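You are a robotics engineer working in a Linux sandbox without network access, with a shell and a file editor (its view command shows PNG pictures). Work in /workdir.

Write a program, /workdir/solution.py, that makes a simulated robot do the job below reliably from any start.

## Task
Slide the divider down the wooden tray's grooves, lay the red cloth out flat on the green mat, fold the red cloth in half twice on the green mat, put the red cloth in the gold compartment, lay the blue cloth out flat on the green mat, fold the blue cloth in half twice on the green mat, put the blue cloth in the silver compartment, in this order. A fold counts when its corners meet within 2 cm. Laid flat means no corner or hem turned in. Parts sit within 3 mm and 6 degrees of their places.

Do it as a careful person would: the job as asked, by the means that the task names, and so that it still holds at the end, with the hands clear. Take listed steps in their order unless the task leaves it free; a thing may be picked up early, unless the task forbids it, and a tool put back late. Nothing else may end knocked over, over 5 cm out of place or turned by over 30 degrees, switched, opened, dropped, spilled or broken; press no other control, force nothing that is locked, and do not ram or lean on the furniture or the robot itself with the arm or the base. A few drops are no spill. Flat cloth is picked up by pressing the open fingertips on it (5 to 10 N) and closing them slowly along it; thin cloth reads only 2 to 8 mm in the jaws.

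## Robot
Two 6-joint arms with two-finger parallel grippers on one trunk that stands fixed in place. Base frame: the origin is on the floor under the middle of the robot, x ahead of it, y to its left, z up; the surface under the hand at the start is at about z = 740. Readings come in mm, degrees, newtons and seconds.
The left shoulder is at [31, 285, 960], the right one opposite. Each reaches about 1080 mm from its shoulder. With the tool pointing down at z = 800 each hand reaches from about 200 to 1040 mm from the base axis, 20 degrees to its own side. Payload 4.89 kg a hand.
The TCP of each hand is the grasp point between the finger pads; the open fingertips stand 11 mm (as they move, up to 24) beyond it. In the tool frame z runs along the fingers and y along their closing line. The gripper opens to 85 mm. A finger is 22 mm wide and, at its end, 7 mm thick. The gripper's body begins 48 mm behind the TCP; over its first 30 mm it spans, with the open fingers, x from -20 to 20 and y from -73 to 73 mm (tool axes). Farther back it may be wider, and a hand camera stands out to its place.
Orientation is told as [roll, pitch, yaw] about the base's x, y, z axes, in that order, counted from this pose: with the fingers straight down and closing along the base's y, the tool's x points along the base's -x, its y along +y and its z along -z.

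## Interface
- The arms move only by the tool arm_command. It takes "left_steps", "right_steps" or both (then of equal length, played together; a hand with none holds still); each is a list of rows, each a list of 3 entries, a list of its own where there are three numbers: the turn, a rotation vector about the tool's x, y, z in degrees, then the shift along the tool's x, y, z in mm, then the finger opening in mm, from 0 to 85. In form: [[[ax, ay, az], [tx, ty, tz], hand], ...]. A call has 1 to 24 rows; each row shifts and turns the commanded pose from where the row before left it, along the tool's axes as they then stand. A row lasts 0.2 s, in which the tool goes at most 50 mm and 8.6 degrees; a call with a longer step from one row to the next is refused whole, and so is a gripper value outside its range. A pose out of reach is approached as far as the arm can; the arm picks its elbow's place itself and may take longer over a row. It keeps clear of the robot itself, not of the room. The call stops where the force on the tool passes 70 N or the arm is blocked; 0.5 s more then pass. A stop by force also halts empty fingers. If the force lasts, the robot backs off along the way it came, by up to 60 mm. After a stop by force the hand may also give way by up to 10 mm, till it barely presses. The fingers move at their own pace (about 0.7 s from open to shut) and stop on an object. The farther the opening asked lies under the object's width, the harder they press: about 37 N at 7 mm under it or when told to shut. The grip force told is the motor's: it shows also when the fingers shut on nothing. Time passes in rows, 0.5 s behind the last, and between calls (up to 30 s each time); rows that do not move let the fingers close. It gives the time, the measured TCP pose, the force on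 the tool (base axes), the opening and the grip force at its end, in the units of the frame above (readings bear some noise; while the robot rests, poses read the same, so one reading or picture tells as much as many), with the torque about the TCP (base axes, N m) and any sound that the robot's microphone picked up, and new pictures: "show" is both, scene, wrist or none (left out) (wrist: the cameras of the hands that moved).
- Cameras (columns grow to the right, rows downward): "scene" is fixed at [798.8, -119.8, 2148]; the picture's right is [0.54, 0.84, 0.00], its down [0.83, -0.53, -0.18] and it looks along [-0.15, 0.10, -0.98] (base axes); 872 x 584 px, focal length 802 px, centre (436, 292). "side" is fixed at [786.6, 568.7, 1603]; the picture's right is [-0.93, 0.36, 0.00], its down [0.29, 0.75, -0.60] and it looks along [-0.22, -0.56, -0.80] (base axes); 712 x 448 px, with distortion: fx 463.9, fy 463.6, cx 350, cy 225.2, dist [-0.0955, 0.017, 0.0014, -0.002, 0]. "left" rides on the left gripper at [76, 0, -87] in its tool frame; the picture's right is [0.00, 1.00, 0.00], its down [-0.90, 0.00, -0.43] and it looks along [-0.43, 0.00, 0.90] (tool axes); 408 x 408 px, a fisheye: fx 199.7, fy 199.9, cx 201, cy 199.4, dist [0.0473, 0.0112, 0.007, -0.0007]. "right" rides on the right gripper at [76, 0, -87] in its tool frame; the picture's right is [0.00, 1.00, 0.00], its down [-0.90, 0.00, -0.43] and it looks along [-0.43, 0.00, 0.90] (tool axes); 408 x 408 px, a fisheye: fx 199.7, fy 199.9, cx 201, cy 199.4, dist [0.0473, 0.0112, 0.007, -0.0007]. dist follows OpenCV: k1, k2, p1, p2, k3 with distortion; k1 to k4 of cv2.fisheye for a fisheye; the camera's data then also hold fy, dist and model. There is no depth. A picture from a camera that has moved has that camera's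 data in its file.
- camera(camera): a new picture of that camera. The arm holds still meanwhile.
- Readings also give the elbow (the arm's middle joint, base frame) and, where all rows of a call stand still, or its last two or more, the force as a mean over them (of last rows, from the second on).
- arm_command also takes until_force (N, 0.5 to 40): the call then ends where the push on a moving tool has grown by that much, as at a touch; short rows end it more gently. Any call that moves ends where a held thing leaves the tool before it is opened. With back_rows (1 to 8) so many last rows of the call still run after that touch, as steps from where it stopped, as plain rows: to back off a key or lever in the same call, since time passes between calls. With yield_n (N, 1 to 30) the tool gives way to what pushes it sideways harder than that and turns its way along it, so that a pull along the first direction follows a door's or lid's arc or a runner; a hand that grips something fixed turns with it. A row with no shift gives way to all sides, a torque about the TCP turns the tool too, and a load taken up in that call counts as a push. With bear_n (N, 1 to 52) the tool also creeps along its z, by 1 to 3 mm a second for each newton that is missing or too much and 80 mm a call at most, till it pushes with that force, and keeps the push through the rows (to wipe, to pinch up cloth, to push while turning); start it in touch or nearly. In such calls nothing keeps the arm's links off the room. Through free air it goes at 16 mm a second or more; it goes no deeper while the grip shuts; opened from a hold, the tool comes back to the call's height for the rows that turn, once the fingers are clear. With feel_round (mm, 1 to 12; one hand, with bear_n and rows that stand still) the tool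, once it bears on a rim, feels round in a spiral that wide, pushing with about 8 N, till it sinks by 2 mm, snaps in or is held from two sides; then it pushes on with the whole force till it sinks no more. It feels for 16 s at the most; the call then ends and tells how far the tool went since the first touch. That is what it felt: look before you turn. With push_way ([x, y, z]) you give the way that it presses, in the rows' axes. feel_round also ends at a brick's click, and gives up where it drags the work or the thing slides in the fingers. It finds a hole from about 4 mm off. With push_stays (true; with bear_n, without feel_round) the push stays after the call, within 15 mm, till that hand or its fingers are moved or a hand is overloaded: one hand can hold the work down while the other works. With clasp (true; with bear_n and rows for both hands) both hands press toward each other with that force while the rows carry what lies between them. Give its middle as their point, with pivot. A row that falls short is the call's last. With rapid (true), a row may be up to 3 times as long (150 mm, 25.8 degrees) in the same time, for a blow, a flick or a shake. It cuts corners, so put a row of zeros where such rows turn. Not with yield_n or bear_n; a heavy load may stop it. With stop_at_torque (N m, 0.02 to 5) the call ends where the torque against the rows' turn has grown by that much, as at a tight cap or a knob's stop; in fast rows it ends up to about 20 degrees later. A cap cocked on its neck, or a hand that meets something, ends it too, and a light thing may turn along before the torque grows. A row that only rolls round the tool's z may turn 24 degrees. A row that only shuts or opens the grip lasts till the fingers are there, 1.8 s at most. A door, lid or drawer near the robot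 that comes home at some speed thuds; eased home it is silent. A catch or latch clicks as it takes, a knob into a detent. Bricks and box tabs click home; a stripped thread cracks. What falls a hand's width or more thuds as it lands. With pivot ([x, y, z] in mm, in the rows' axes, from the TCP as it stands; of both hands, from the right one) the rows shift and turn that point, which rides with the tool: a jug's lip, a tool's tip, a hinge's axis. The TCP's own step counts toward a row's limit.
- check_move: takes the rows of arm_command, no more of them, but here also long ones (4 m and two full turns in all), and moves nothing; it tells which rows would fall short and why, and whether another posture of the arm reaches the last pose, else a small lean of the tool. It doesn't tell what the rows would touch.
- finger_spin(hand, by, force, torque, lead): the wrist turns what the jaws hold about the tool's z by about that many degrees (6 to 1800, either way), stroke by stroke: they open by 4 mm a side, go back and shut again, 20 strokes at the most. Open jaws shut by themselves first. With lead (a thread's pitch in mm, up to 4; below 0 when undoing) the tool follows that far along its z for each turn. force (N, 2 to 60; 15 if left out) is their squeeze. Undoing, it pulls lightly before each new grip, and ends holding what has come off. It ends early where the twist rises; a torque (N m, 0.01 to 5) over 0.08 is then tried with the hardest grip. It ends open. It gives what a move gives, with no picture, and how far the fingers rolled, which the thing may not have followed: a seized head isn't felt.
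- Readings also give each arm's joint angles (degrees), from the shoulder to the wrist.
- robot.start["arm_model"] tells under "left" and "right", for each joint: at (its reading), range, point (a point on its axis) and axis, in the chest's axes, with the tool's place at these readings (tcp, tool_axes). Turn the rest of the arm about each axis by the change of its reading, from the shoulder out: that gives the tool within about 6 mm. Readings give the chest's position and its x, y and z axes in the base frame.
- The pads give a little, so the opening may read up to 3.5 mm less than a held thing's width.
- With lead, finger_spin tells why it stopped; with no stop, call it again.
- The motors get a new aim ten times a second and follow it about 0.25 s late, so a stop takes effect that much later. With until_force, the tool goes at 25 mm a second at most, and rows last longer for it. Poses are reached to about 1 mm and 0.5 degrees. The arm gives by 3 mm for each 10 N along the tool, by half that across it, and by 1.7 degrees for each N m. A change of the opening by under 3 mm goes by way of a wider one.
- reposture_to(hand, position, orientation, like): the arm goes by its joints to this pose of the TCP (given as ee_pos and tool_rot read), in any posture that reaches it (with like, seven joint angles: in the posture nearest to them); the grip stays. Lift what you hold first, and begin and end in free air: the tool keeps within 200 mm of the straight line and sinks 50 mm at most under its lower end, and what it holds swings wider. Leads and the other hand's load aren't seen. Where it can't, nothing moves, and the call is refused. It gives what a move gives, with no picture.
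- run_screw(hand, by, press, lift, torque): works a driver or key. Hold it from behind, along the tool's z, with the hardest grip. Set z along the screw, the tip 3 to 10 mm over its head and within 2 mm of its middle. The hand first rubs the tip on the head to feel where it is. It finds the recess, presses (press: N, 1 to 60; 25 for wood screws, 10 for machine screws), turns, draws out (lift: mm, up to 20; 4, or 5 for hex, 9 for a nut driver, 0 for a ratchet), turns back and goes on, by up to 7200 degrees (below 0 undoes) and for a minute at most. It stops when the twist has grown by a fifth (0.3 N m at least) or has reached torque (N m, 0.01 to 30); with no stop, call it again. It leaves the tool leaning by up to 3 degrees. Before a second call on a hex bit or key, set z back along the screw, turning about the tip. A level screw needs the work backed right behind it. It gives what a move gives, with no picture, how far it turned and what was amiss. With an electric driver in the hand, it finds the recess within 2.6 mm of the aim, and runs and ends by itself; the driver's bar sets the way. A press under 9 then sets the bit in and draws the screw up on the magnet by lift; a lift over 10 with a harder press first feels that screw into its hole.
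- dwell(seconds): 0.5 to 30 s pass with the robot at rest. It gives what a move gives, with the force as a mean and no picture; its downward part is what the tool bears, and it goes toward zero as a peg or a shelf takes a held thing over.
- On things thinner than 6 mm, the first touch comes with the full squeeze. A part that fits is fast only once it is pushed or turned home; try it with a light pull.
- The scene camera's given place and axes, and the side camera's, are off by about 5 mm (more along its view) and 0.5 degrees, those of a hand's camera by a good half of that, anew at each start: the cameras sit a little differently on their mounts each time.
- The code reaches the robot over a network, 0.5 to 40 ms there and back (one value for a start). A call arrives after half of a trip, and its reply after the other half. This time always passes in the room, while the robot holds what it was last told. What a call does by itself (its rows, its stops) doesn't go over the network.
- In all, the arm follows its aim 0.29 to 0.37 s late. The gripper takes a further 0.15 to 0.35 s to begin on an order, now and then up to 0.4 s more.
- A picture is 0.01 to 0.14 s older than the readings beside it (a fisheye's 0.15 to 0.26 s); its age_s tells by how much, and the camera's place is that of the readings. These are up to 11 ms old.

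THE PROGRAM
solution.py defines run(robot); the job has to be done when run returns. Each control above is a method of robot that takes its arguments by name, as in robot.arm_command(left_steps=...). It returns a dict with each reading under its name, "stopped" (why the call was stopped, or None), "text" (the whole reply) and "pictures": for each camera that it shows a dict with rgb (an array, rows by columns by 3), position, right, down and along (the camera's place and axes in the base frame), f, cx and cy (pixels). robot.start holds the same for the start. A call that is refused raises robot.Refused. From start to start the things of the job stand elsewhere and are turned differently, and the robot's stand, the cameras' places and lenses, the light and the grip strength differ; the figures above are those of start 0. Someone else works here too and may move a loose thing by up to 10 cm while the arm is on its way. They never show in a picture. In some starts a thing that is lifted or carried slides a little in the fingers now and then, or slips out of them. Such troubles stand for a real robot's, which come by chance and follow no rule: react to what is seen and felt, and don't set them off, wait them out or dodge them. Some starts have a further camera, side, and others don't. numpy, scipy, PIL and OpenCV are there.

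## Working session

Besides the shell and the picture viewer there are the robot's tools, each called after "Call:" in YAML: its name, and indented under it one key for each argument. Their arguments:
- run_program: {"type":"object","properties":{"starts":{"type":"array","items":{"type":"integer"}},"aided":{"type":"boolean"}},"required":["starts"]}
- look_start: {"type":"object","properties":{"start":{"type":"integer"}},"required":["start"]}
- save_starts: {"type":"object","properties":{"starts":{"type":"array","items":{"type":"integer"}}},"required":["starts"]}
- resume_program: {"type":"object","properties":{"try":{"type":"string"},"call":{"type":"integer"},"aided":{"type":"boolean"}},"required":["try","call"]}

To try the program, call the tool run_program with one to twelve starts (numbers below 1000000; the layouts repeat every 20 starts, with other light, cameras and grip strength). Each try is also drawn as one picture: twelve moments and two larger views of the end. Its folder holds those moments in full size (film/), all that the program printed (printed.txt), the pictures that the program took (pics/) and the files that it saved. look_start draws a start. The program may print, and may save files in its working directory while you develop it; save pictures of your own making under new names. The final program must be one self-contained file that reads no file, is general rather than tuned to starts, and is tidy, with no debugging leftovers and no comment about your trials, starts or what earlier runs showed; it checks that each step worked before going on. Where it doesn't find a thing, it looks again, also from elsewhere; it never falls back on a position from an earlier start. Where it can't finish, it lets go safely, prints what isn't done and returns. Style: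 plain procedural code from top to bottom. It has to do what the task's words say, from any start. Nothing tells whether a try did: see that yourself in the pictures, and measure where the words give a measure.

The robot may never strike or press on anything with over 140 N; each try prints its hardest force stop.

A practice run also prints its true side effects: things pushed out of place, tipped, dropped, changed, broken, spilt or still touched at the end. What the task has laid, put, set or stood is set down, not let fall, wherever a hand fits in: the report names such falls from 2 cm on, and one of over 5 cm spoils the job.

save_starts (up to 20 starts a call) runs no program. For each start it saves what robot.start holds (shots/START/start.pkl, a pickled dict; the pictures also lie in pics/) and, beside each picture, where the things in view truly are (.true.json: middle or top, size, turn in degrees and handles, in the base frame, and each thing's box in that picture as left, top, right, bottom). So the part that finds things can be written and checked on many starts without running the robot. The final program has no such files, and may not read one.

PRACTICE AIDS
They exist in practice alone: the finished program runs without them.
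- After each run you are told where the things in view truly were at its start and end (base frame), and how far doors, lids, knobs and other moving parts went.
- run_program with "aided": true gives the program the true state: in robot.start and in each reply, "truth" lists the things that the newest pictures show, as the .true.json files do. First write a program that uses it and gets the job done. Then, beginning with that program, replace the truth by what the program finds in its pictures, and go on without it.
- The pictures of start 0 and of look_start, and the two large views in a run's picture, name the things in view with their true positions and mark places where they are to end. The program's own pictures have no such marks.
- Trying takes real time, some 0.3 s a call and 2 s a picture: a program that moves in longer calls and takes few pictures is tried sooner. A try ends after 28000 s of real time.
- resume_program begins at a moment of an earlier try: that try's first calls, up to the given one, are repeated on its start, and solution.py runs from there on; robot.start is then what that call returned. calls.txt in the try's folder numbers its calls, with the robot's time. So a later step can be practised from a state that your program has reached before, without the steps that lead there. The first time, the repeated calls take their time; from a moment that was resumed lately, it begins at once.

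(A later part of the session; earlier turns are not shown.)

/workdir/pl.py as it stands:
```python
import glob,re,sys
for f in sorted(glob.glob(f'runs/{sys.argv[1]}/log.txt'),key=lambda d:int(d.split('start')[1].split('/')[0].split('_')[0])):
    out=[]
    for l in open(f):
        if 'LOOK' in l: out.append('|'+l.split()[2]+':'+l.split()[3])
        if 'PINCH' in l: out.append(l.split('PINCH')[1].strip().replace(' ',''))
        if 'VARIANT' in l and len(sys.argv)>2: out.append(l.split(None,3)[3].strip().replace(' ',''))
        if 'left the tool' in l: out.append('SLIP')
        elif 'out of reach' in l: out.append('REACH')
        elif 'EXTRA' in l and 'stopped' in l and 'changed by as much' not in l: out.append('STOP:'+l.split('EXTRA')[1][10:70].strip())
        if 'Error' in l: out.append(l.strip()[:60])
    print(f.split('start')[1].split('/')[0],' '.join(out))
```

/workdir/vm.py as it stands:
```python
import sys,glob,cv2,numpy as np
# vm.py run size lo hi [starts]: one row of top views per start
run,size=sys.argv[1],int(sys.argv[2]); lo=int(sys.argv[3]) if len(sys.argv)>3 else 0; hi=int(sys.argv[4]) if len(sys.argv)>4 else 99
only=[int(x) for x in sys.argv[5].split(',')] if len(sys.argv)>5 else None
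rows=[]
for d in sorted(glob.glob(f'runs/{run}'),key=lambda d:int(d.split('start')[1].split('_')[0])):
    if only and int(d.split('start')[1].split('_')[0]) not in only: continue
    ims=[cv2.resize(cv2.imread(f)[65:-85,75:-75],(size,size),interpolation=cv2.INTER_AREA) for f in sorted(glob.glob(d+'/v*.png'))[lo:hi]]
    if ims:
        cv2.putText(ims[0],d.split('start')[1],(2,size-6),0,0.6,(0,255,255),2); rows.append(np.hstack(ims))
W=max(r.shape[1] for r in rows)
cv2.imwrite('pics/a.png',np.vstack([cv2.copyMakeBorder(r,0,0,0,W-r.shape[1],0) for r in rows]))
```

Call:
run_program:
  starts: [0,1,2,3,4,5,6,7,8,9,10,11]
  aided: true

```text
start 0: the program ran to its end; ended at 399 s after 169 calls; force stops 0; side effects: none; picture: runs/013_start0/film.png
truly, at the start (base frame, mm): dark divider middle [853.0, 51.0, 767.0], turned -119.0 degrees; red cloth middle [553.0, -291.0, 758.0]; green mat top [614.0, 15.0, 741.0], turned -90.0 degrees; gold compartment top [527.0, 330.0, 745.0], turned -90.0 degrees; blue cloth middle [728.0, -291.0, 757.0]; silver compartment top [701.0, 330.0, 745.0], turned -90.0 degrees; wooden cloth tray middle [614.0, 330.0, 760.0], turned -90.0 degrees; scrap tray middle [649.0, -510.0, 751.0], turned -90.0 degrees; knurled filter nut middle [639.0, -660.0, 847.0], turned -90.0 degrees; filter cover middle [639.0, -660.0, 802.0], turned -90.0 degrees; clogged cartridge middle [534.0, -560.0, 763.0], turned -90.0 degrees; purple case middle [589.0, 495.0, 753.0], turned -97.0 degrees; white case middle [679.0, 490.0, 753.0], turned -85.0 degrees; filter leaflet middle [948.0, -660.0, 873.0], turned -90.0 degrees; slotted block middle [853.0, 51.0, 747.0], turned -119.0 degrees
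truly, at the end (base frame, mm): dark divider middle [850.0, 53.0, 767.0], turned -120.0 degrees; red cloth middle [623.0, 8.0, 746.0]; green mat top [614.0, 15.0, 741.0], turned -90.0 degrees; gold compartment top [527.0, 330.0, 745.0], turned -90.0 degrees; blue cloth middle [728.0, -291.0, 757.0]; silver compartment top [701.0, 330.0, 745.0], turned -90.0 degrees; purple case middle [589.0, 495.0, 753.0], turned -97.0 degrees; clogged cartridge middle [534.0, -560.0, 763.0], turned -90.0 degrees; wooden cloth tray middle [614.0, 330.0, 760.0], turned -90.0 degrees; scrap tray middle [649.0, -510.0, 751.0], turned -90.0 degrees; white case middle [679.0, 490.0, 753.0], turned -85.0 degrees; mailer right front ear middle [506.0, 580.0, 741.0], turned to 0.0 degrees (shut 90.0, open 0.0); knurled filter nut middle [639.0, -660.0, 847.0], turned -90.0 degrees; mailer right side middle [582.0, 580.0, 741.0], turned to 0.0 degrees (shut 90.0, open 0.0); filter cover middle [639.0, -660.0, 802.0], turned -90.0 degrees; mailer right back ear middle [657.0, 580.0, 741.0], turned to 0.0 degrees (shut 90.0, open 0.0)
truly, parts that move: mailer right front ear turns from 90 (shut) to 0 (open) degrees: 0 at the start, 0 to 0 on the way, 0 at the end; mailer right side turns from 90 (shut) to 0 (open) degrees: 0 at the start, 0 to 0 on the way, 0 at the end; mailer right back ear turns from 90 (shut) to 0 (open) degrees: 0 at the start, 0 to 0 on the way, 0 at the end; mailer right lid wing turns from 90 (shut) to 0 (open) degrees: 0 at the start, 0 to 0 on the way, 0 at the end; mailer front wall turns from 90 (shut) to 0 (open) degrees: -0 at the start, -0 to -0 on the way, -0 at the end; mailer wall top turns from 90 (shut) to 0 (open) degrees: -0 at the start, -0 to -0 on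 the way, -0 at the end; mailer inner wall turns from 90 (shut) to 0 (open) degrees: -0 at the start, -0 to -0 on the way, -0 at the end
Not done: folding the red cloth and putting it in the gold compartment
Not done: folding the blue cloth and putting it in the silver compartment

start 1: the program ran to its end; ended at 398 s after 179 calls; force stops 0; side effects: none; picture: runs/013_start1/film.png
truly, at the start (base frame, mm): dark divider middle [840.0, 78.0, 767.0], turned -72.0 degrees; red cloth middle [553.0, -291.0, 758.0]; green mat top [614.0, 15.0, 741.0], turned -90.0 degrees; gold compartment top [527.0, 330.0, 745.0], turned -90.0 degrees; blue cloth middle [729.0, -291.0, 757.0]; silver compartment top [701.0, 330.0, 745.0], turned -90.0 degrees; scrap tray middle [649.0, -510.0, 751.0], turned -90.0 degrees; wooden cloth tray middle [614.0, 330.0, 760.0], turned -90.0 degrees; clogged cartridge middle [534.0, -560.0, 763.0], turned -90.0 degrees; knurled filter nut middle [639.0, -660.0, 847.0], turned -90.0 degrees; filter cover middle [639.0, -660.0, 802.0], turned -90.0 degrees; purple case middle [589.0, 495.0, 753.0], turned -97.0 degrees; slotted block middle [840.0, 78.0, 747.0], turned -72.0 degrees
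truly, at the end (base frame, mm): dark divider middle [841.0, 79.0, 767.0], turned -72.0 degrees; red cloth middle [641.0, 11.0, 744.0]; green mat top [614.0, 15.0, 741.0], turned -90.0 degrees; gold compartment top [527.0, 330.0, 745.0], turned -90.0 degrees; blue cloth middle [729.0, -291.0, 757.0]; silver compartment top [701.0, 330.0, 745.0], turned -90.0 degrees; purple case middle [589.0, 495.0, 753.0], turned -97.0 degrees; clogged cartridge middle [534.0, -560.0, 763.0], turned -90.0 degrees; wooden cloth tray middle [614.0, 330.0, 760.0], turned -90.0 degrees; scrap tray middle [649.0, -510.0, 751.0], turned -90.0 degrees; white case middle [679.0, 490.0, 753.0], turned -85.0 degrees; mailer right front ear middle [506.0, 580.0, 741.0], turned to 0.0 degrees (shut 90.0, open 0.0); knurled filter nut middle [639.0, -660.0, 847.0], turned -90.0 degrees; mailer right side middle [582.0, 580.0, 741.0], turned to 0.0 degrees (shut 90.0, open 0.0); filter cover middle [639.0, -660.0, 802.0], turned -90.0 degrees; mailer right back ear middle [657.0, 580.0, 741.0], turned to 0.0 degrees (shut 90.0, open 0.0)
truly, parts that move: mailer right front ear turns from 90 (shut) to 0 (open) degrees: 0 at the start, 0 to 0 on the way, 0 at the end; mailer right side turns from 90 (shut) to 0 (open) degrees: 0 at the start, 0 to 0 on the way, 0 at the end; mailer right back ear turns from 90 (shut) to 0 (open) degrees: 0 at the start, 0 to 0 on the way, 0 at the end; mailer right lid wing turns from 90 (shut) to 0 (open) degrees: 0 at the start, 0 to 0 on the way, 0 at the end; mailer front wall turns from 90 (shut) to 0 (open) degrees: -0 at the start, -0 to -0 on the way, -0 at the end; mailer wall top turns from 90 (shut) to 0 (open) degrees: -0 at the start, -0 to -0 on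 the way, -0 at the end; mailer inner wall turns from 90 (shut) to 0 (open) degrees: -0 at the start, -0 to -0 on the way, -0 at the end
Not done: folding the red cloth and putting it in the gold compartment
Not done: folding the blue cloth and putting it in the silver compartment

start 2: the program ran to its end; ended at 402 s after 175 calls; force stops 0; side effects: none; picture: runs/013_start2/film.png
truly, at the start (base frame, mm): dark divider middle [830.0, 71.0, 767.0], turned -85.0 degrees; red cloth middle [553.0, -291.0, 758.0]; green mat top [614.0, 15.0, 741.0], turned -90.0 degrees; gold compartment top [527.0, 330.0, 745.0], turned -90.0 degrees; blue cloth middle [728.0, -291.0, 757.0]; silver compartment top [701.0, 330.0, 745.0], turned -90.0 degrees; wooden cloth tray middle [614.0, 330.0, 760.0], turned -90.0 degrees; scrap tray middle [649.0, -510.0, 751.0], turned -90.0 degrees; clogged cartridge middle [534.0, -560.0, 763.0], turned -90.0 degrees; knurled filter nut middle [639.0, -660.0, 847.0], turned -90.0 degrees; filter cover middle [639.0, -660.0, 802.0], turned -90.0 degrees; purple case middle [589.0, 495.0, 753.0], turned -97.0 degrees
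truly, at the end (base frame, mm): dark divider middle [830.0, 71.0, 767.0], turned -85.0 degrees; red cloth middle [621.0, 26.0, 752.0]; green mat top [614.0, 15.0, 741.0], turned -90.0 degrees; gold compartment top [527.0, 330.0, 745.0], turned -90.0 degrees; blue cloth middle [728.0, -292.0, 757.0]; silver compartment top [701.0, 330.0, 745.0], turned -90.0 degrees; purple case middle [589.0, 495.0, 753.0], turned -97.0 degrees; clogged cartridge middle [534.0, -560.0, 763.0], turned -90.0 degrees; wooden cloth tray middle [614.0, 330.0, 760.0], turned -90.0 degrees; scrap tray middle [649.0, -510.0, 751.0], turned -90.0 degrees; white case middle [679.0, 490.0, 753.0], turned -85.0 degrees; mailer right front ear middle [506.0, 580.0, 741.0], turned to 0.0 degrees (shut 90.0, open 0.0); knurled filter nut middle [639.0, -660.0, 847.0], turned -90.0 degrees; mailer right side middle [582.0, 580.0, 741.0], turned to 0.0 degrees (shut 90.0, open 0.0); filter cover middle [639.0, -660.0, 802.0], turned -90.0 degrees; mailer right back ear middle [657.0, 580.0, 741.0], turned to 0.0 degrees (shut 90.0, open 0.0)
truly, parts that move: mailer right front ear turns from 90 (shut) to 0 (open) degrees: 0 at the start, 0 to 0 on the way, 0 at the end; mailer right side turns from 90 (shut) to 0 (open) degrees: 0 at the start, 0 to 0 on the way, 0 at the end; mailer right back ear turns from 90 (shut) to 0 (open) degrees: 0 at the start, 0 to 0 on the way, 0 at the end; mailer right lid wing turns from 90 (shut) to 0 (open) degrees: 0 at the start, 0 to 0 on the way, 0 at the end; mailer front wall turns from 90 (shut) to 0 (open) degrees: -0 at the start, -0 to -0 on the way, -0 at the end; mailer wall top turns from 90 (shut) to 0 (open) degrees: -0 at the start, -0 to -0 on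 the way, -0 at the end; mailer inner wall turns from 90 (shut) to 0 (open) degrees: -0 at the start, -0 to -0 on the way, -0 at the end
Not done: folding the red cloth and putting it in the gold compartment
Not done: folding the blue cloth and putting it in the silver compartment

start 3: the program ran to its end; ended at 389 s after 173 calls; force stops 0; side effects: pc rouge on the floor; picture: runs/013_start3/film.png
truly, at the start (base frame, mm): dark divider middle [841.0, 115.0, 767.0], turned -69.0 degrees; red cloth middle [553.0, -291.0, 758.0]; green mat top [614.0, 15.0, 741.0], turned -90.0 degrees; gold compartment top [527.0, 330.0, 745.0], turned -90.0 degrees; blue cloth middle [729.0, -291.0, 757.0]; silver compartment top [701.0, 330.0, 745.0], turned -90.0 degrees; wooden cloth tray middle [614.0, 330.0, 760.0], turned -90.0 degrees; scrap tray middle [649.0, -510.0, 751.0], turned -90.0 degrees; slotted block middle [841.0, 115.0, 747.0], turned -69.0 degrees; white case middle [679.0, 490.0, 753.0], turned -85.0 degrees; clogged cartridge middle [534.0, -560.0, 763.0], turned -90.0 degrees; purple case middle [589.0, 495.0, 753.0], turned -97.0 degrees; knurled filter nut middle [639.0, -660.0, 847.0], turned -90.0 degrees; filter cover middle [639.0, -660.0, 802.0], turned -90.0 degrees; mailer right back ear middle [657.0, 580.0, 741.0], turned to 0.0 degrees (shut 90.0, open 0.0); mailer right lid wing middle [730.0, 590.0, 741.0], turned to 0.0 degrees (shut 90.0, open 0.0)
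truly, at the end (base frame, mm): dark divider middle [841.0, 115.0, 767.0], turned -69.0 degrees; red cloth middle [446.0, -116.0, 10.0]; green mat top [614.0, 15.0, 741.0], turned -90.0 degrees; gold compartment top [527.0, 330.0, 745.0], turned -90.0 degrees; blue cloth middle [728.0, -291.0, 757.0]; silver compartment top [701.0, 330.0, 745.0], turned -90.0 degrees; purple case middle [589.0, 495.0, 753.0], turned -97.0 degrees; clogged cartridge middle [534.0, -560.0, 763.0], turned -90.0 degrees; wooden cloth tray middle [614.0, 330.0, 760.0], turned -90.0 degrees; scrap tray middle [649.0, -510.0, 751.0], turned -90.0 degrees; white case middle [679.0, 490.0, 753.0], turned -85.0 degrees; mailer right front ear middle [506.0, 580.0, 741.0], turned to 0.0 degrees (shut 90.0, open 0.0); mailer right side middle [582.0, 580.0, 741.0], turned to 0.0 degrees (shut 90.0, open 0.0); knurled filter nut middle [639.0, -660.0, 847.0], turned -90.0 degrees; filter cover middle [639.0, -660.0, 802.0], turned -90.0 degrees; mailer right back ear middle [657.0, 580.0, 741.0], turned to 0.0 degrees (shut 90.0, open 0.0)
truly, parts that move: mailer right back ear turns from 90 (shut) to 0 (open) degrees: 0 at the start, 0 to 0 on the way, 0 at the end; mailer right lid wing turns from 90 (shut) to 0 (open) degrees: 0 at the start, 0 to 0 on the way, 0 at the end; mailer right front ear turns from 90 (shut) to 0 (open) degrees: 0 at the start, 0 to 0 on the way, 0 at the end; mailer right side turns from 90 (shut) to 0 (open) degrees: 0 at the start, 0 to 0 on the way, 0 at the end; mailer front wall turns from 90 (shut) to 0 (open) degrees: -0 at the start, -0 to -0 on the way, -0 at the end; mailer wall top turns from 90 (shut) to 0 (open) degrees: -0 at the start, -0 to -0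 on the way, -0 at the end; mailer inner wall turns from 90 (shut) to 0 (open) degrees: -0 at the start, -0 to -0 on the way, -0 at the end
Not done: folding the red cloth and putting it in the gold compartment
Not done: folding the blue cloth and putting it in the silver compartment

start 4: the program ran to its end; ended at 393 s after 178 calls; force stops 0; side effects: none; picture: runs/013_start4/film.png
truly, at the start (base frame, mm): dark divider middle [835.0, 177.0, 767.0], turned -103.0 degrees; red cloth middle [553.0, -291.0, 758.0]; green mat top [614.0, 15.0, 741.0], turned -90.0 degrees; gold compartment top [527.0, 330.0, 745.0], turned -90.0 degrees; blue cloth middle [728.0, -291.0, 757.0]; silver compartment top [701.0, 330.0, 745.0], turned -90.0 degrees; wooden cloth tray middle [614.0, 330.0, 760.0], turned -90.0 degrees; scrap tray middle [649.0, -510.0, 751.0], turned -90.0 degrees; slotted block middle [835.0, 177.0, 747.0], turned -103.0 degrees; clogged cartridge middle [534.0, -560.0, 763.0], turned -90.0 degrees; knurled filter nut middle [639.0, -660.0, 847.0], turned -90.0 degrees; filter cover middle [639.0, -660.0, 802.0], turned -90.0 degrees; white case middle [679.0, 490.0, 753.0], turned -85.0 degrees; purple case middle [589.0, 495.0, 753.0], turned -97.0 degrees; mailer right back ear middle [657.0, 580.0, 741.0], turned to 0.0 degrees (shut 90.0, open 0.0); mailer right lid wing middle [730.0, 590.0, 741.0], turned to 0.0 degrees (shut 90.0, open 0.0)
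truly, at the end (base frame, mm): dark divider middle [835.0, 177.0, 767.0], turned -103.0 degrees; red cloth middle [599.0, 5.0, 753.0]; green mat top [614.0, 15.0, 741.0], turned -90.0 degrees; gold compartment top [527.0, 330.0, 745.0], turned -90.0 degrees; blue cloth middle [728.0, -291.0, 757.0]; silver compartment top [701.0, 330.0, 745.0], turned -90.0 degrees; purple case middle [589.0, 495.0, 753.0], turned -97.0 degrees; clogged cartridge middle [534.0, -560.0, 763.0], turned -90.0 degrees; wooden cloth tray middle [614.0, 330.0, 760.0], turned -90.0 degrees; scrap tray middle [649.0, -510.0, 751.0], turned -90.0 degrees; white case middle [679.0, 490.0, 753.0], turned -85.0 degrees; mailer right front ear middle [506.0, 580.0, 741.0], turned to 0.0 degrees (shut 90.0, open 0.0); knurled filter nut middle [639.0, -660.0, 847.0], turned -90.0 degrees; mailer right side middle [582.0, 580.0, 741.0], turned to 0.0 degrees (shut 90.0, open 0.0); filter cover middle [639.0, -660.0, 802.0], turned -90.0 degrees; mailer right back ear middle [657.0, 580.0, 741.0], turned to 0.0 degrees (shut 90.0, open 0.0)
truly, parts that move: mailer right back ear turns from 90 (shut) to 0 (open) degrees: 0 at the start, 0 to 0 on the way, 0 at the end; mailer right lid wing turns from 90 (shut) to 0 (open) degrees: 0 at the start, 0 to 0 on the way, 0 at the end; mailer right front ear turns from 90 (shut) to 0 (open) degrees: 0 at the start, 0 to 0 on the way, 0 at the end; mailer right side turns from 90 (shut) to 0 (open) degrees: 0 at the start, 0 to 0 on the way, 0 at the end; mailer front wall turns from 90 (shut) to 0 (open) degrees: -0 at the start, -0 to -0 on the way, -0 at the end; mailer wall top turns from 90 (shut) to 0 (open) degrees: -0 at the start, -0 to -0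 on the way, -0 at the end; mailer inner wall turns from 90 (shut) to 0 (open) degrees: -0 at the start, -0 to -0 on the way, -0 at the end
Not done: folding the red cloth and putting it in the gold compartment
Not done: folding the blue cloth and putting it in the silver compartment

start 5: the program ran to its end; ended at 389 s after 180 calls; force stops 0; side effects: none; picture: runs/013_start5/film.png
truly, at the start (base frame, mm): dark divider middle [850.0, 134.0, 767.0], turned -117.0 degrees; red cloth middle [553.0, -291.0, 758.0]; green mat top [614.0, 15.0, 741.0], turned -90.0 degrees; gold compartment top [527.0, 330.0, 745.0], turned -90.0 degrees; blue cloth middle [728.0, -291.0, 757.0]; silver compartment top [701.0, 330.0, 745.0], turned -90.0 degrees; wooden cloth tray middle [614.0, 330.0, 760.0], turned -90.0 degrees; scrap tray middle [649.0, -510.0, 751.0], turned -90.0 degrees; clogged cartridge middle [534.0, -560.0, 763.0], turned -90.0 degrees; knurled filter nut middle [639.0, -660.0, 847.0], turned -90.0 degrees; filter cover middle [639.0, -660.0, 802.0], turned -90.0 degrees; purple case middle [589.0, 495.0, 753.0], turned -97.0 degrees; white case middle [679.0, 490.0, 753.0], turned -85.0 degrees; slotted block middle [850.0, 134.0, 747.0], turned -117.0 degrees
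truly, at the end (base frame, mm): dark divider middle [836.0, 138.0, 767.0], turned -133.0 degrees; red cloth middle [599.0, 20.0, 744.0]; green mat top [614.0, 15.0, 741.0], turned -90.0 degrees; gold compartment top [527.0, 330.0, 745.0], turned -90.0 degrees; blue cloth middle [728.0, -291.0, 757.0]; silver compartment top [701.0, 330.0, 745.0], turned -90.0 degrees; purple case middle [589.0, 495.0, 753.0], turned -97.0 degrees; clogged cartridge middle [534.0, -560.0, 763.0], turned -90.0 degrees; wooden cloth tray middle [614.0, 330.0, 760.0], turned -90.0 degrees; scrap tray middle [649.0, -510.0, 751.0], turned -90.0 degrees; white case middle [679.0, 490.0, 753.0], turned -85.0 degrees; mailer right front ear middle [506.0, 580.0, 741.0], turned to 0.0 degrees (shut 90.0, open 0.0); knurled filter nut middle [639.0, -660.0, 847.0], turned -90.0 degrees; mailer right side middle [582.0, 580.0, 741.0], turned to 0.0 degrees (shut 90.0, open 0.0); filter cover middle [639.0, -660.0, 802.0], turned -90.0 degrees; mailer right back ear middle [657.0, 580.0, 741.0], turned to 0.0 degrees (shut 90.0, open 0.0)
truly, parts that move: mailer right front ear turns from 90 (shut) to 0 (open) degrees: 0 at the start, 0 to 0 on the way, 0 at the end; mailer right side turns from 90 (shut) to 0 (open) degrees: 0 at the start, 0 to 0 on the way, 0 at the end; mailer right back ear turns from 90 (shut) to 0 (open) degrees: 0 at the start, 0 to 0 on the way, 0 at the end; mailer right lid wing turns from 90 (shut) to 0 (open) degrees: 0 at the start, 0 to 0 on the way, 0 at the end; mailer front wall turns from 90 (shut) to 0 (open) degrees: -0 at the start, -0 to -0 on the way, -0 at the end; mailer wall top turns from 90 (shut) to 0 (open) degrees: -0 at the start, -0 to -0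 on the way, -0 at the end; mailer inner wall turns from 90 (shut) to 0 (open) degrees: -0 at the start, -0 to -0 on the way, -0 at the end
Not done: folding the red cloth and putting it in the gold compartment
Not done: folding the blue cloth and putting it in the silver compartment

start 6: the program ran to its end; ended at 403 s after 169 calls; force stops 0; side effects: none; picture: runs/013_start6/film.png
truly, at the start (base frame, mm): dark divider middle [836.0, -5.0, 767.0], turned -74.0 degrees; red cloth middle [553.0, -291.0, 758.0]; green mat top [614.0, 15.0, 741.0], turned -90.0 degrees; gold compartment top [527.0, 330.0, 745.0], turned -90.0 degrees; blue cloth middle [729.0, -291.0, 757.0]; silver compartment top [701.0, 330.0, 745.0], turned -90.0 degrees; wooden cloth tray middle [614.0, 330.0, 760.0], turned -90.0 degrees; clogged cartridge middle [534.0, -560.0, 763.0], turned -90.0 degrees; scrap tray middle [649.0, -510.0, 751.0], turned -90.0 degrees; purple case middle [589.0, 495.0, 753.0], turned -97.0 degrees; knurled filter nut middle [639.0, -660.0, 847.0], turned -90.0 degrees; slotted block middle [836.0, -5.0, 747.0], turned -74.0 degrees; white case middle [679.0, 490.0, 753.0], turned -85.0 degrees; filter cover middle [639.0, -660.0, 802.0], turned -90.0 degrees
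truly, at the end (base frame, mm): dark divider middle [836.0, -5.0, 767.0], turned -74.0 degrees; red cloth middle [657.0, 35.0, 753.0]; green mat top [614.0, 15.0, 741.0], turned -90.0 degrees; gold compartment top [527.0, 330.0, 745.0], turned -90.0 degrees; blue cloth middle [728.0, -291.0, 757.0]; silver compartment top [701.0, 330.0, 745.0], turned -90.0 degrees; purple case middle [589.0, 495.0, 753.0], turned -97.0 degrees; clogged cartridge middle [534.0, -560.0, 763.0], turned -90.0 degrees; wooden cloth tray middle [614.0, 330.0, 760.0], turned -90.0 degrees; scrap tray middle [649.0, -510.0, 751.0], turned -90.0 degrees; white case middle [679.0, 490.0, 753.0], turned -85.0 degrees; mailer right front ear middle [506.0, 580.0, 741.0], turned to 0.0 degrees (shut 90.0, open 0.0); knurled filter nut middle [639.0, -660.0, 847.0], turned -90.0 degrees; mailer right side middle [582.0, 580.0, 741.0], turned to 0.0 degrees (shut 90.0, open 0.0); filter cover middle [639.0, -660.0, 802.0], turned -90.0 degrees; mailer right back ear middle [657.0, 580.0, 741.0], turned to 0.0 degrees (shut 90.0, open 0.0)
truly, parts that move: mailer right front ear turns from 90 (shut) to 0 (open) degrees: 0 at the start, 0 to 0 on the way, 0 at the end; mailer right side turns from 90 (shut) to 0 (open) degrees: 0 at the start, 0 to 0 on the way, 0 at the end; mailer right back ear turns from 90 (shut) to 0 (open) degrees: 0 at the start, 0 to 0 on the way, 0 at the end; mailer right lid wing turns from 90 (shut) to 0 (open) degrees: 0 at the start, 0 to 0 on the way, 0 at the end; mailer front wall turns from 90 (shut) to 0 (open) degrees: -0 at the start, -0 to -0 on the way, -0 at the end; mailer wall top turns from 90 (shut) to 0 (open) degrees: -0 at the start, -0 to -0 on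 the way, -0 at the end; mailer inner wall turns from 90 (shut) to 0 (open) degrees: -0 at the start, -0 to -0 on the way, -0 at the end
Not done: folding the red cloth and putting it in the gold compartment
Not done: folding the blue cloth and putting it in the silver compartment

start 7: the program ran to its end; ended at 403 s after 193 calls; force stops 0; side effects: none; picture: runs/013_start7/film.png
truly, at the start (base frame, mm): dark divider middle [860.0, 138.0, 767.0], turned -70.0 degrees; red cloth middle [553.0, -291.0, 758.0]; green mat top [614.0, 15.0, 741.0], turned -90.0 degrees; gold compartment top [527.0, 330.0, 745.0], turned -90.0 degrees; blue cloth middle [728.0, -291.0, 757.0]; silver compartment top [701.0, 330.0, 745.0], turned -90.0 degrees; mailer right front ear middle [506.0, 580.0, 741.0], turned to 0.0 degrees (shut 90.0, open 0.0); mailer inner wall middle [464.0, 695.0, 741.0], turned to -0.0 degrees (shut 90.0, open 0.0); mailer wall top middle [485.0, 695.0, 741.0], turned to -0.0 degrees (shut 90.0, open 0.0); mailer front wall middle [507.0, 695.0, 741.0], turned to -0.0 degrees (shut 90.0, open 0.0); mailer right side middle [582.0, 580.0, 741.0], turned to 0.0 degrees (shut 90.0, open 0.0); purple case middle [589.0, 495.0, 753.0], turned -97.0 degrees; mailer middle [582.0, 695.0, 741.0], turned -90.0 degrees; scrap tray middle [649.0, -510.0, 751.0], turned -90.0 degrees; mailer left front ear middle [506.0, 810.0, 741.0], turned to 0.0 degrees (shut 90.0, open 0.0); mailer right back ear middle [657.0, 580.0, 741.0], turned to 0.0 degrees (shut 90.0, open 0.0)
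truly, at the end (base frame, mm): dark divider middle [860.0, 138.0, 767.0], turned -70.0 degrees; red cloth middle [534.0, 328.0, 752.0]; green mat top [614.0, 15.0, 741.0], turned -90.0 degrees; gold compartment top [527.0, 330.0, 745.0], turned -90.0 degrees; blue cloth middle [615.0, -1.0, 745.0]; silver compartment top [701.0, 330.0, 745.0], turned -90.0 degrees; purple case middle [589.0, 495.0, 753.0], turned -97.0 degrees; clogged cartridge middle [534.0, -560.0, 763.0], turned -90.0 degrees; wooden cloth tray middle [614.0, 330.0, 760.0], turned -90.0 degrees; scrap tray middle [649.0, -510.0, 751.0], turned -90.0 degrees; white case middle [679.0, 490.0, 753.0], turned -85.0 degrees; mailer right front ear middle [506.0, 580.0, 741.0], turned to 0.0 degrees (shut 90.0, open 0.0); knurled filter nut middle [639.0, -660.0, 847.0], turned -90.0 degrees; mailer right side middle [582.0, 580.0, 741.0], turned to 0.0 degrees (shut 90.0, open 0.0); filter cover middle [639.0, -660.0, 802.0], turned -90.0 degrees; mailer right back ear middle [657.0, 580.0, 741.0], turned to 0.0 degrees (shut 90.0, open 0.0)
truly, parts that move: mailer right front ear turns from 90 (shut) to 0 (open) degrees: 0 at the start, 0 to 0 on the way, 0 at the end; mailer inner wall turns from 90 (shut) to 0 (open) degrees: -0 at the start, -0 to -0 on the way, -0 at the end; mailer wall top turns from 90 (shut) to 0 (open) degrees: -0 at the start, -0 to -0 on the way, -0 at the end; mailer front wall turns from 90 (shut) to 0 (open) degrees: -0 at the start, -0 to -0 on the way, -0 at the end; mailer right side turns from 90 (shut) to 0 (open) degrees: 0 at the start, 0 to 0 on the way, 0 at the end; mailer left front ear turns from 90 (shut) to 0 (open) degrees: 0 at the start, 0 to 0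 on the way, 0 at the end; mailer right back ear turns from 90 (shut) to 0 (open) degrees: 0 at the start, 0 to 0 on the way, 0 at the end; mailer right lid wing turns from 90 (shut) to 0 (open) degrees: 0 at the start, 0 to 0 on the way, 0 at the end
Not done: folding the blue cloth and putting it in the silver compartment

start 8: the program ran to its end; ended at 399 s after 173 calls; force stops 0; side effects: none; picture: runs/013_start8/film.png
truly, at the start (base frame, mm): dark divider middle [862.0, 191.0, 767.0], turned -64.0 degrees; red cloth middle [553.0, -291.0, 758.0]; green mat top [614.0, 15.0, 741.0], turned -90.0 degrees; gold compartment top [527.0, 330.0, 745.0], turned -90.0 degrees; blue cloth middle [728.0, -291.0, 757.0]; silver compartment top [701.0, 330.0, 745.0], turned -90.0 degrees; wooden cloth tray middle [614.0, 330.0, 760.0], turned -90.0 degrees; purple case middle [589.0, 495.0, 753.0], turned -97.0 degrees; scrap tray middle [649.0, -510.0, 751.0], turned -90.0 degrees; white case middle [679.0, 490.0, 753.0], turned -85.0 degrees; clogged cartridge middle [534.0, -560.0, 763.0], turned -90.0 degrees
truly, at the end (base frame, mm): dark divider middle [862.0, 191.0, 767.0], turned -64.0 degrees; red cloth middle [606.0, 10.0, 746.0]; green mat top [614.0, 15.0, 741.0], turned -90.0 degrees; gold compartment top [527.0, 330.0, 745.0], turned -90.0 degrees; blue cloth middle [728.0, -291.0, 757.0]; silver compartment top [701.0, 330.0, 745.0], turned -90.0 degrees; purple case middle [589.0, 495.0, 753.0], turned -97.0 degrees; clogged cartridge middle [534.0, -560.0, 763.0], turned -90.0 degrees; wooden cloth tray middle [614.0, 330.0, 760.0], turned -90.0 degrees; scrap tray middle [649.0, -510.0, 751.0], turned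 -90.0 degrees; white case middle [679.0, 490.0, 753.0], turned -85.0 degrees; mailer right front ear middle [506.0, 580.0, 741.0], turned to 0.0 degrees (shut 90.0, open 0.0); mailer right side middle [582.0, 580.0, 741.0], turned to 0.0 degrees (shut 90.0, open 0.0); knurled filter nut middle [639.0, -660.0, 847.0], turned -90.0 degrees; filter cover middle [639.0, -660.0, 802.0], turned -90.0 degrees; mailer right back ear middle [657.0, 580.0, 741.0], turned to 0.0 degrees (shut 90.0, open 0.0)
truly, parts that move: mailer right front ear turns from 90 (shut) to 0 (open) degrees: 0 at the start, 0 to 0 on the way, 0 at the end; mailer right side turns from 90 (shut) to 0 (open) degrees: 0 at the start, 0 to 0 on the way, 0 at the end; mailer right back ear turns from 90 (shut) to 0 (open) degrees: 0 at the start, 0 to 0 on the way, 0 at the end; mailer right lid wing turns from 90 (shut) to 0 (open) degrees: 0 at the start, 0 to 0 on the way, 0 at the end; mailer front wall turns from 90 (shut) to 0 (open) degrees: -0 at the start, -0 to -0 on the way, -0 at the end; mailer wall top turns from 90 (shut) to 0 (open) degrees: -0 at the start, -0 to -0 on the way, -0 at the end; mailer inner wall turns from 90 (shut) to 0 (open) degrees: -0 at the start, -0 to -0 on the way, -0 at the end
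Not done: folding the red cloth and putting it in the gold compartment
Not done: folding the blue cloth and putting it in the silver compartment

start 9: the program ran to its end; ended at 398 s after 164 calls; force stops 0; side effects: none; picture: runs/013_start9/film.png
truly, at the start (base frame, mm): dark divider middle [843.0, 95.0, 767.0], turned -98.0 degrees; red cloth middle [553.0, -291.0, 758.0]; green mat top [614.0, 15.0, 741.0], turned -90.0 degrees; gold compartment top [527.0, 330.0, 745.0], turned -90.0 degrees; blue cloth middle [728.0, -291.0, 757.0]; silver compartment top [701.0, 330.0, 745.0], turned -90.0 degrees; scrap tray middle [649.0, -510.0, 751.0], turned -90.0 degrees; knurled filter nut middle [639.0, -660.0, 847.0], turned -90.0 degrees; clogged cartridge middle [534.0, -560.0, 763.0], turned -90.0 degrees; filter cover middle [639.0, -660.0, 802.0], turned -90.0 degrees; wooden cloth tray middle [614.0, 330.0, 760.0], turned -90.0 degrees; slotted block middle [843.0, 95.0, 747.0], turned -98.0 degrees; filter leaflet middle [948.0, -660.0, 873.0], turned -90.0 degrees
truly, at the end (base frame, mm): dark divider middle [843.0, 95.0, 767.0], turned -98.0 degrees; red cloth middle [538.0, 325.0, 753.0]; green mat top [614.0, 15.0, 741.0], turned -90.0 degrees; gold compartment top [527.0, 330.0, 745.0], turned -90.0 degrees; blue cloth middle [674.0, 9.0, 750.0]; silver compartment top [701.0, 330.0, 745.0], turned -90.0 degrees; purple case middle [589.0, 495.0, 753.0], turned -97.0 degrees; clogged cartridge middle [534.0, -560.0, 763.0], turned -90.0 degrees; wooden cloth tray middle [614.0, 330.0, 760.0], turned -90.0 degrees; white case middle [679.0, 490.0, 753.0], turned -85.0 degrees; mailer right front ear middle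 [506.0, 580.0, 741.0], turned to 0.0 degrees (shut 90.0, open 0.0); scrap tray middle [649.0, -510.0, 751.0], turned -90.0 degrees; mailer right side middle [582.0, 580.0, 741.0], turned to 0.0 degrees (shut 90.0, open 0.0); knurled filter nut middle [639.0, -660.0, 847.0], turned -90.0 degrees; filter cover middle [639.0, -660.0, 802.0], turned -90.0 degrees; mailer right back ear middle [657.0, 580.0, 741.0], turned to 0.0 degrees (shut 90.0, open 0.0)
truly, parts that move: mailer right front ear turns from 90 (shut) to 0 (open) degrees: 0 at the start, 0 to 0 on the way, 0 at the end; mailer right side turns from 90 (shut) to 0 (open) degrees: 0 at the start, 0 to 0 on the way, 0 at the end; mailer right back ear turns from 90 (shut) to 0 (open) degrees: 0 at the start, 0 to 0 on the way, 0 at the end; mailer right lid wing turns from 90 (shut) to 0 (open) degrees: 0 at the start, 0 to 0 on the way, 0 at the end; mailer front wall turns from 90 (shut) to 0 (open) degrees: -0 at the start, -0 to -0 on the way, -0 at the end; mailer wall top turns from 90 (shut) to 0 (open) degrees: -0 at the start, -0 to -0 on the way, -0 at the end; mailer inner wall turns from 90 (shut) to 0 (open) degrees: -0 at the start, -0 to -0 on the way, -0 at the end
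Not done: folding the blue cloth and putting it in the silver compartment

start 10: the program ran to its end; ended at 386 s after 182 calls; force stops 0; side effects: none; picture: runs/013_start10/film.png
truly, at the start (base frame, mm): dark divider middle [855.0, 76.0, 767.0], turned -104.0 degrees; red cloth middle [553.0, -291.0, 758.0]; green mat top [614.0, 15.0, 741.0], turned -90.0 degrees; gold compartment top [527.0, 330.0, 745.0], turned -90.0 degrees; blue cloth middle [729.0, -291.0, 757.0]; silver compartment top [701.0, 330.0, 745.0], turned -90.0 degrees; clogged cartridge middle [534.0, -560.0, 763.0], turned -90.0 degrees; scrap tray middle [649.0, -510.0, 751.0], turned -90.0 degrees; wooden cloth tray middle [614.0, 330.0, 760.0], turned -90.0 degrees; knurled filter nut middle [639.0, -660.0, 847.0], turned -90.0 degrees; filter cover middle [639.0, -660.0, 802.0], turned -90.0 degrees; purple case middle [589.0, 495.0, 753.0], turned -97.0 degrees; white case middle [679.0, 490.0, 753.0], turned -85.0 degrees
truly, at the end (base frame, mm): dark divider middle [855.0, 76.0, 767.0], turned -104.0 degrees; red cloth middle [609.0, 70.0, 748.0]; green mat top [614.0, 15.0, 741.0], turned -90.0 degrees; gold compartment top [527.0, 330.0, 745.0], turned -90.0 degrees; blue cloth middle [729.0, -291.0, 757.0]; silver compartment top [701.0, 330.0, 745.0], turned -90.0 degrees; purple case middle [589.0, 495.0, 753.0], turned -97.0 degrees; clogged cartridge middle [534.0, -560.0, 763.0], turned -90.0 degrees; wooden cloth tray middle [614.0, 330.0, 760.0], turned -90.0 degrees; scrap tray middle [649.0, -510.0, 751.0], turned -90.0 degrees; white case middle [679.0, 490.0, 753.0], turned -85.0 degrees; mailer right front ear middle [506.0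, 580.0, 741.0], turned to 0.0 degrees (shut 90.0, open 0.0); knurled filter nut middle [639.0, -660.0, 847.0], turned -90.0 degrees; mailer right side middle [582.0, 580.0, 741.0], turned to 0.0 degrees (shut 90.0, open 0.0); filter cover middle [639.0, -660.0, 802.0], turned -90.0 degrees; mailer right back ear middle [657.0, 580.0, 741.0], turned to 0.0 degrees (shut 90.0, open 0.0)
truly, parts that move: mailer right front ear turns from 90 (shut) to 0 (open) degrees: 0 at the start, 0 to 0 on the way, 0 at the end; mailer right side turns from 90 (shut) to 0 (open) degrees: 0 at the start, 0 to 0 on the way, 0 at the end; mailer right back ear turns from 90 (shut) to 0 (open) degrees: 0 at the start, 0 to 0 on the way, 0 at the end; mailer right lid wing turns from 90 (shut) to 0 (open) degrees: 0 at the start, 0 to 0 on the way, 0 at the end; mailer front wall turns from 90 (shut) to 0 (open) degrees: -0 at the start, -0 to -0 on the way, -0 at the end; mailer wall top turns from 90 (shut) to 0 (open) degrees: -0 at the start, -0 to -0 on the way, -0 at the end; mailer inner wall turns from 90 (shut) to 0 (open) degrees: -0 at the start, -0 to -0 on the way, -0 at the end
Not done: folding the red cloth and putting it in the gold compartment
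Not done: folding the blue cloth and putting it in the silver compartment

start 11: the program ran to its end; ended at 387 s after 166 calls; force stops 0; side effects: none; picture: runs/013_start11/film.png
truly, at the start (base frame, mm): dark divider middle [827.0, 27.0, 767.0], turned -85.0 degrees; red cloth middle [553.0, -291.0, 758.0]; green mat top [614.0, 15.0, 741.0], turned -90.0 degrees; gold compartment top [527.0, 330.0, 745.0], turned -90.0 degrees; blue cloth middle [728.0, -291.0, 757.0]; silver compartment top [701.0, 330.0, 745.0], turned -90.0 degrees; scrap tray middle [649.0, -510.0, 751.0], turned -90.0 degrees; wooden cloth tray middle [614.0, 330.0, 760.0], turned -90.0 degrees; clogged cartridge middle [534.0, -560.0, 763.0], turned -90.0 degrees; knurled filter nut middle [639.0, -660.0, 847.0], turned -90.0 degrees
truly, at the end (base frame, mm): dark divider middle [824.0, 26.0, 767.0], turned -86.0 degrees; red cloth middle [611.0, 32.0, 746.0]; green mat top [614.0, 15.0, 741.0], turned -90.0 degrees; gold compartment top [527.0, 330.0, 745.0], turned -90.0 degrees; blue cloth middle [728.0, -291.0, 757.0]; silver compartment top [701.0, 330.0, 745.0], turned -90.0 degrees; purple case middle [589.0, 495.0, 753.0], turned -97.0 degrees; clogged cartridge middle [534.0, -560.0, 763.0], turned -90.0 degrees; wooden cloth tray middle [614.0, 330.0, 760.0], turned -90.0 degrees; scrap tray middle [649.0, -510.0, 751.0], turned -90.0 degrees; white case middle [679.0, 490.0, 753.0], turned -85.0 degrees; mailer right front ear middle [506.0, 580.0, 741.0], turned to 0.0 degrees (shut 90.0, open 0.0); knurled filter nut middle [639.0, -660.0, 847.0], turned -90.0 degrees; mailer right side middle [582.0, 580.0, 741.0], turned to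 0.0 degrees (shut 90.0, open 0.0); filter cover middle [639.0, -660.0, 802.0], turned -90.0 degrees; mailer right back ear middle [657.0, 580.0, 741.0], turned to 0.0 degrees (shut 90.0, open 0.0)
truly, parts that move: mailer right front ear turns from 90 (shut) to 0 (open) degrees: 0 at the start, 0 to 0 on the way, 0 at the end; mailer right side turns from 90 (shut) to 0 (open) degrees: 0 at the start, 0 to 0 on the way, 0 at the end; mailer right back ear turns from 90 (shut) to 0 (open) degrees: 0 at the start, 0 to 0 on the way, 0 at the end; mailer right lid wing turns from 90 (shut) to 0 (open) degrees: 0 at the start, 0 to 0 on the way, 0 at the end; mailer front wall turns from 90 (shut) to 0 (open) degrees: -0 at the start, -0 to -0 on the way, -0 at the end; mailer wall top turns from 90 (shut) to 0 (open) degrees: -0 at the start, -0 to -0 on the way, -0 at the end; mailer inner wall turns from 90 (shut) to 0 (open) degrees: -0 at the start, -0 to -0 on the way, -0 at the end
Not done: folding the red cloth and putting it in the gold compartment
Not done: folding the blue cloth and putting it in the silver compartment
```

```bash
cd /workdir; python3 pl.py '013_*' v; python3 vm.py '013_*' 140 2 16 0,1,2,3,4,5,6,7,8,9,10,11
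```

```text
0 |1:it0 |2:pile [3.0] |3:it1 [0.0,0.0] |4:it2 [2.0] |5:it3 [2.1] |6:it4 [1.7,1.8] |7:it5 [2.0,3.1] |8:it6 [2.0] |9:it7 [0.0] |10:it8 [1.7,2.3] |11:it9 [18,26] [1.7,1.8] |12:it10 [1.6,0.1] |13:it11 [1.5,1.7] |14:it12 [2.9,2.1] |15:it13 [12,34] [2.3,0.0] if state['reply']['clock'] > BUDGET: raise RuntimeError('bud RuntimeError: budget
1 |1:it0 |2:pile [3.2] |3:it1 [1.4] |4:it2 [1.9,3.5] |5:it3 [12,34] [2.5,1.8] |6:it4 middle 54 [2.6,9.9] |7:once |8:it0 [2.0,2.0] |9:it1 [12,26] [2.1,0.9] |10:it2 [3.1,1.8] |11:it3 [2.0] |12:it4 [2.6,1.9] |13:it5 [2.2,2.0] |14:it6 [12,34] [2.4,2.3] |15:it7 [12,26] [1.4,1.9] if state['reply']['clock'] > BUDGET: raise RuntimeError('bud RuntimeError: budget
2 |1:it0 |2:pile [2.5] |3:it1 [4.1,1.8] |4:it2 [12,34] [2.3,1.5] |5:it3 [12,34] [1.1,1.9] |6:it4 [0.0,3.1] |7:it5 [2.0] |8:it6 [2.0,1.8] |9:it7 [2.4,1.9] |10:it8 [18,26] [2.0,1.9] REACH REACH REACH |11:it9 [1.9,1.9] |12:it10 [2.1,1.9] |13:it11 [12,34] [2.6,8.9] |14:it12 [1.9] if state['reply']['clock'] > BUDGET: raise RuntimeError('bud RuntimeError: budget
3 |1:it0 |2:pile [6.9] |3:it1 [2.2,2.4] |4:it2 [1.6,2.0] |5:it3 [12,34] [1.9,2.2] |6:it4 middle 54 [8.9,7.7] |7:once [11,0] 50 [3.2,3.3] |8:again 26 0 [1.7,0.0] |9:again 32 -6 [2.5,4.0] |10:stowed |11:it0 |12:pile [4.5] |13:it1 [1.7] |14:it2 |15:pile |16:pile |17:pile
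4 |1:it0 |2:pile [2.7] |3:it1 [12,34] [2.4,1.9] |4:it2 [12,26] [1.9,1.6] |5:it3 [18,26] [1.4,1.7] REACH REACH |6:it4 [5.3,0.0] |7:it5 [2.6,1.6] SLIP |8:it6 [1.4] SLIP |9:it7 [2.3] SLIP |10:it8 [1.7] SLIP |11:it9 [2.6] SLIP |12:it10 [0.1] |13:it11 [1.7] SLIP |14:it12 [1.8,2.5] SLIP |15:it13 [2.2] SLIP if state['reply']['clock'] > BUDGET: raise RuntimeError('bud RuntimeError: budget
5 |1:it0 |2:pile [1.5] |3:it1 [1.6,2.6] |4:it2 [2.1,2.1] |5:it3 [18,26] [1.3,2.2] |6:it4 [12,26] [2.3,0.0] |7:it5 [18,26] [1.9,0.1] |8:it6 [2.1,2.2] |9:it7 [12,26] [2.4,1.1] SLIP |10:it8 [18,26] [2.6,2.0] |11:it9 [18,26] [2.2,0.0] |12:it10 [2.5,2.2] |13:it11 [1.8,2.0] |14:it12 [1.9,1.6] |15:it13 [12,34] [1.8,1.7] if state['reply']['clock'] > BUDGET: raise RuntimeError('bud RuntimeError: budget
6 |1:it0 |2:pile [2.1] |3:it1 [3.4] |4:it2 [0.9,2.1] |5:it3 [12,26] [1.9,0.9] |6:it4 [1.8,0.1] |7:it5 [1.7] |8:it6 [1.9] |9:it7 [2.2] |10:it8 [2.1] |11:it9 [2.0,1.6] |12:it10 [1.3,0.0] |13:it11 [2.7] |14:it12 [2.0] |15:it13 [2.3] if state['reply']['clock'] > BUDGET: raise RuntimeError('bud RuntimeError: budget
7 |1:it0 |2:pile [6.6] |3:it1 [1.3,2.3] |4:it2 [12,34] [2.0,1.7] |5:it3 middle 54 [10.1,2.2] |6:once [6,-3] 40 [2.4,2.3] |7:again 32 0 [1.5,2.9] |8:stowed |9:it0 |10:pile [1.1] |11:it1 [12,26] [3.4,1.7] |12:it2 [12,34] [0.1,2.3] |13:it3 [12,34] [0.3,2.1] |14:it4 [18,26] [1.8,1.4] |15:it5 [12,34] [2.5,2.8] |16:it6 [1.6,0.0] |17:it7 [2.0,1.8] if state['reply']['clock'] > BUDGET: raise RuntimeError('bud RuntimeError: budget
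8 |1:it0 |2:pile [2.6] |3:it1 [18,26] [0.5,2.6] |4:it2 [1.9,1.8] |5:it3 [1.8,1.3] |6:it4 [1.9,2.2] |7:it5 [1.9,1.9] |8:it6 [18,26] [0.0,2.1] |9:it7 [12,34] [0.0,2.1] |10:it8 [2.2,2.0] |11:it9 [12,34] [0.0,2.0] |12:it10 [18,26] [0.0,2.0] |13:it11 [0.1,4.6] |14:it12 [12,26] [1.2,1.3] REACH REACH |15:it13 [1.8,2.1] |16:it14 [2.0,2.0] if state['reply']['clock'] > BUDGET: raise RuntimeError('bud RuntimeError: budget
9 |1:it0 |2:pile [2.4] |3:it1 [1.9] |4:it2 [3.2,2.1] |5:it3 [2.2,2.6] |6:it4 [2.2,2.3] |7:it5 [18,26] [2.0,0.8] |8:it6 [18,26] [1.7,1.4] |9:it7 middle 54 [9.6,9.6] |10:once [8,1] 40 [2.7,3.1] |11:again 32 0 [2.2,2.1] |12:stowed |13:it0 |14:pile [0.0] |15:it1 |16:pile [2.0] if state['reply']['clock'] > BUDGET: raise RuntimeError('bud RuntimeError: budget
10 |1:it0 |2:pile [6.0] |3:it1 [1.9] |4:it2 [1.7,3.1] |5:it3 [18,26] [0.0,1.8] |6:it4 [18,26] [0.0,1.7] |7:it5 [1.9,2.7] |8:it6 [12,26] [1.4,1.9] |9:it7 [12,26] [0.9,2.3] SLIP |10:it8 [3.0,2.0] |11:it9 [1.7,1.5] |12:it10 [12,26] [0.3,2.0] |13:it11 [18,26] [0.0,0.8] |14:it12 [2.0,1.7] |15:it13 [0.2,2.0] |16:it14 [1.8,2.2] if state['reply']['clock'] > BUDGET: raise RuntimeError('bud RuntimeError: budget
11 |1:it0 |2:pile [2.6] |3:it1 [1.7,2.3] SLIP |4:it2 |5:pile [4.5,2.0] SLIP |6:it3 |7:pile [1.7,3.7] |8:it4 [2.1,2.9] SLIP |9:it5 |10:pile [12,34] [2.4,2.9] |11:it6 [2.3,0.5] |12:it7 [12,26] [1.9,1.4] |13:it8 [12,34] [0.0,2.0] |14:it9 [12,26] [0.2,1.9] |15:it10 [1.8,1.3] |16:it11 [18,26] [0.7,2.0] if state['reply']['clock'] > BUDGET: raise RuntimeError('bud RuntimeError: budget
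```

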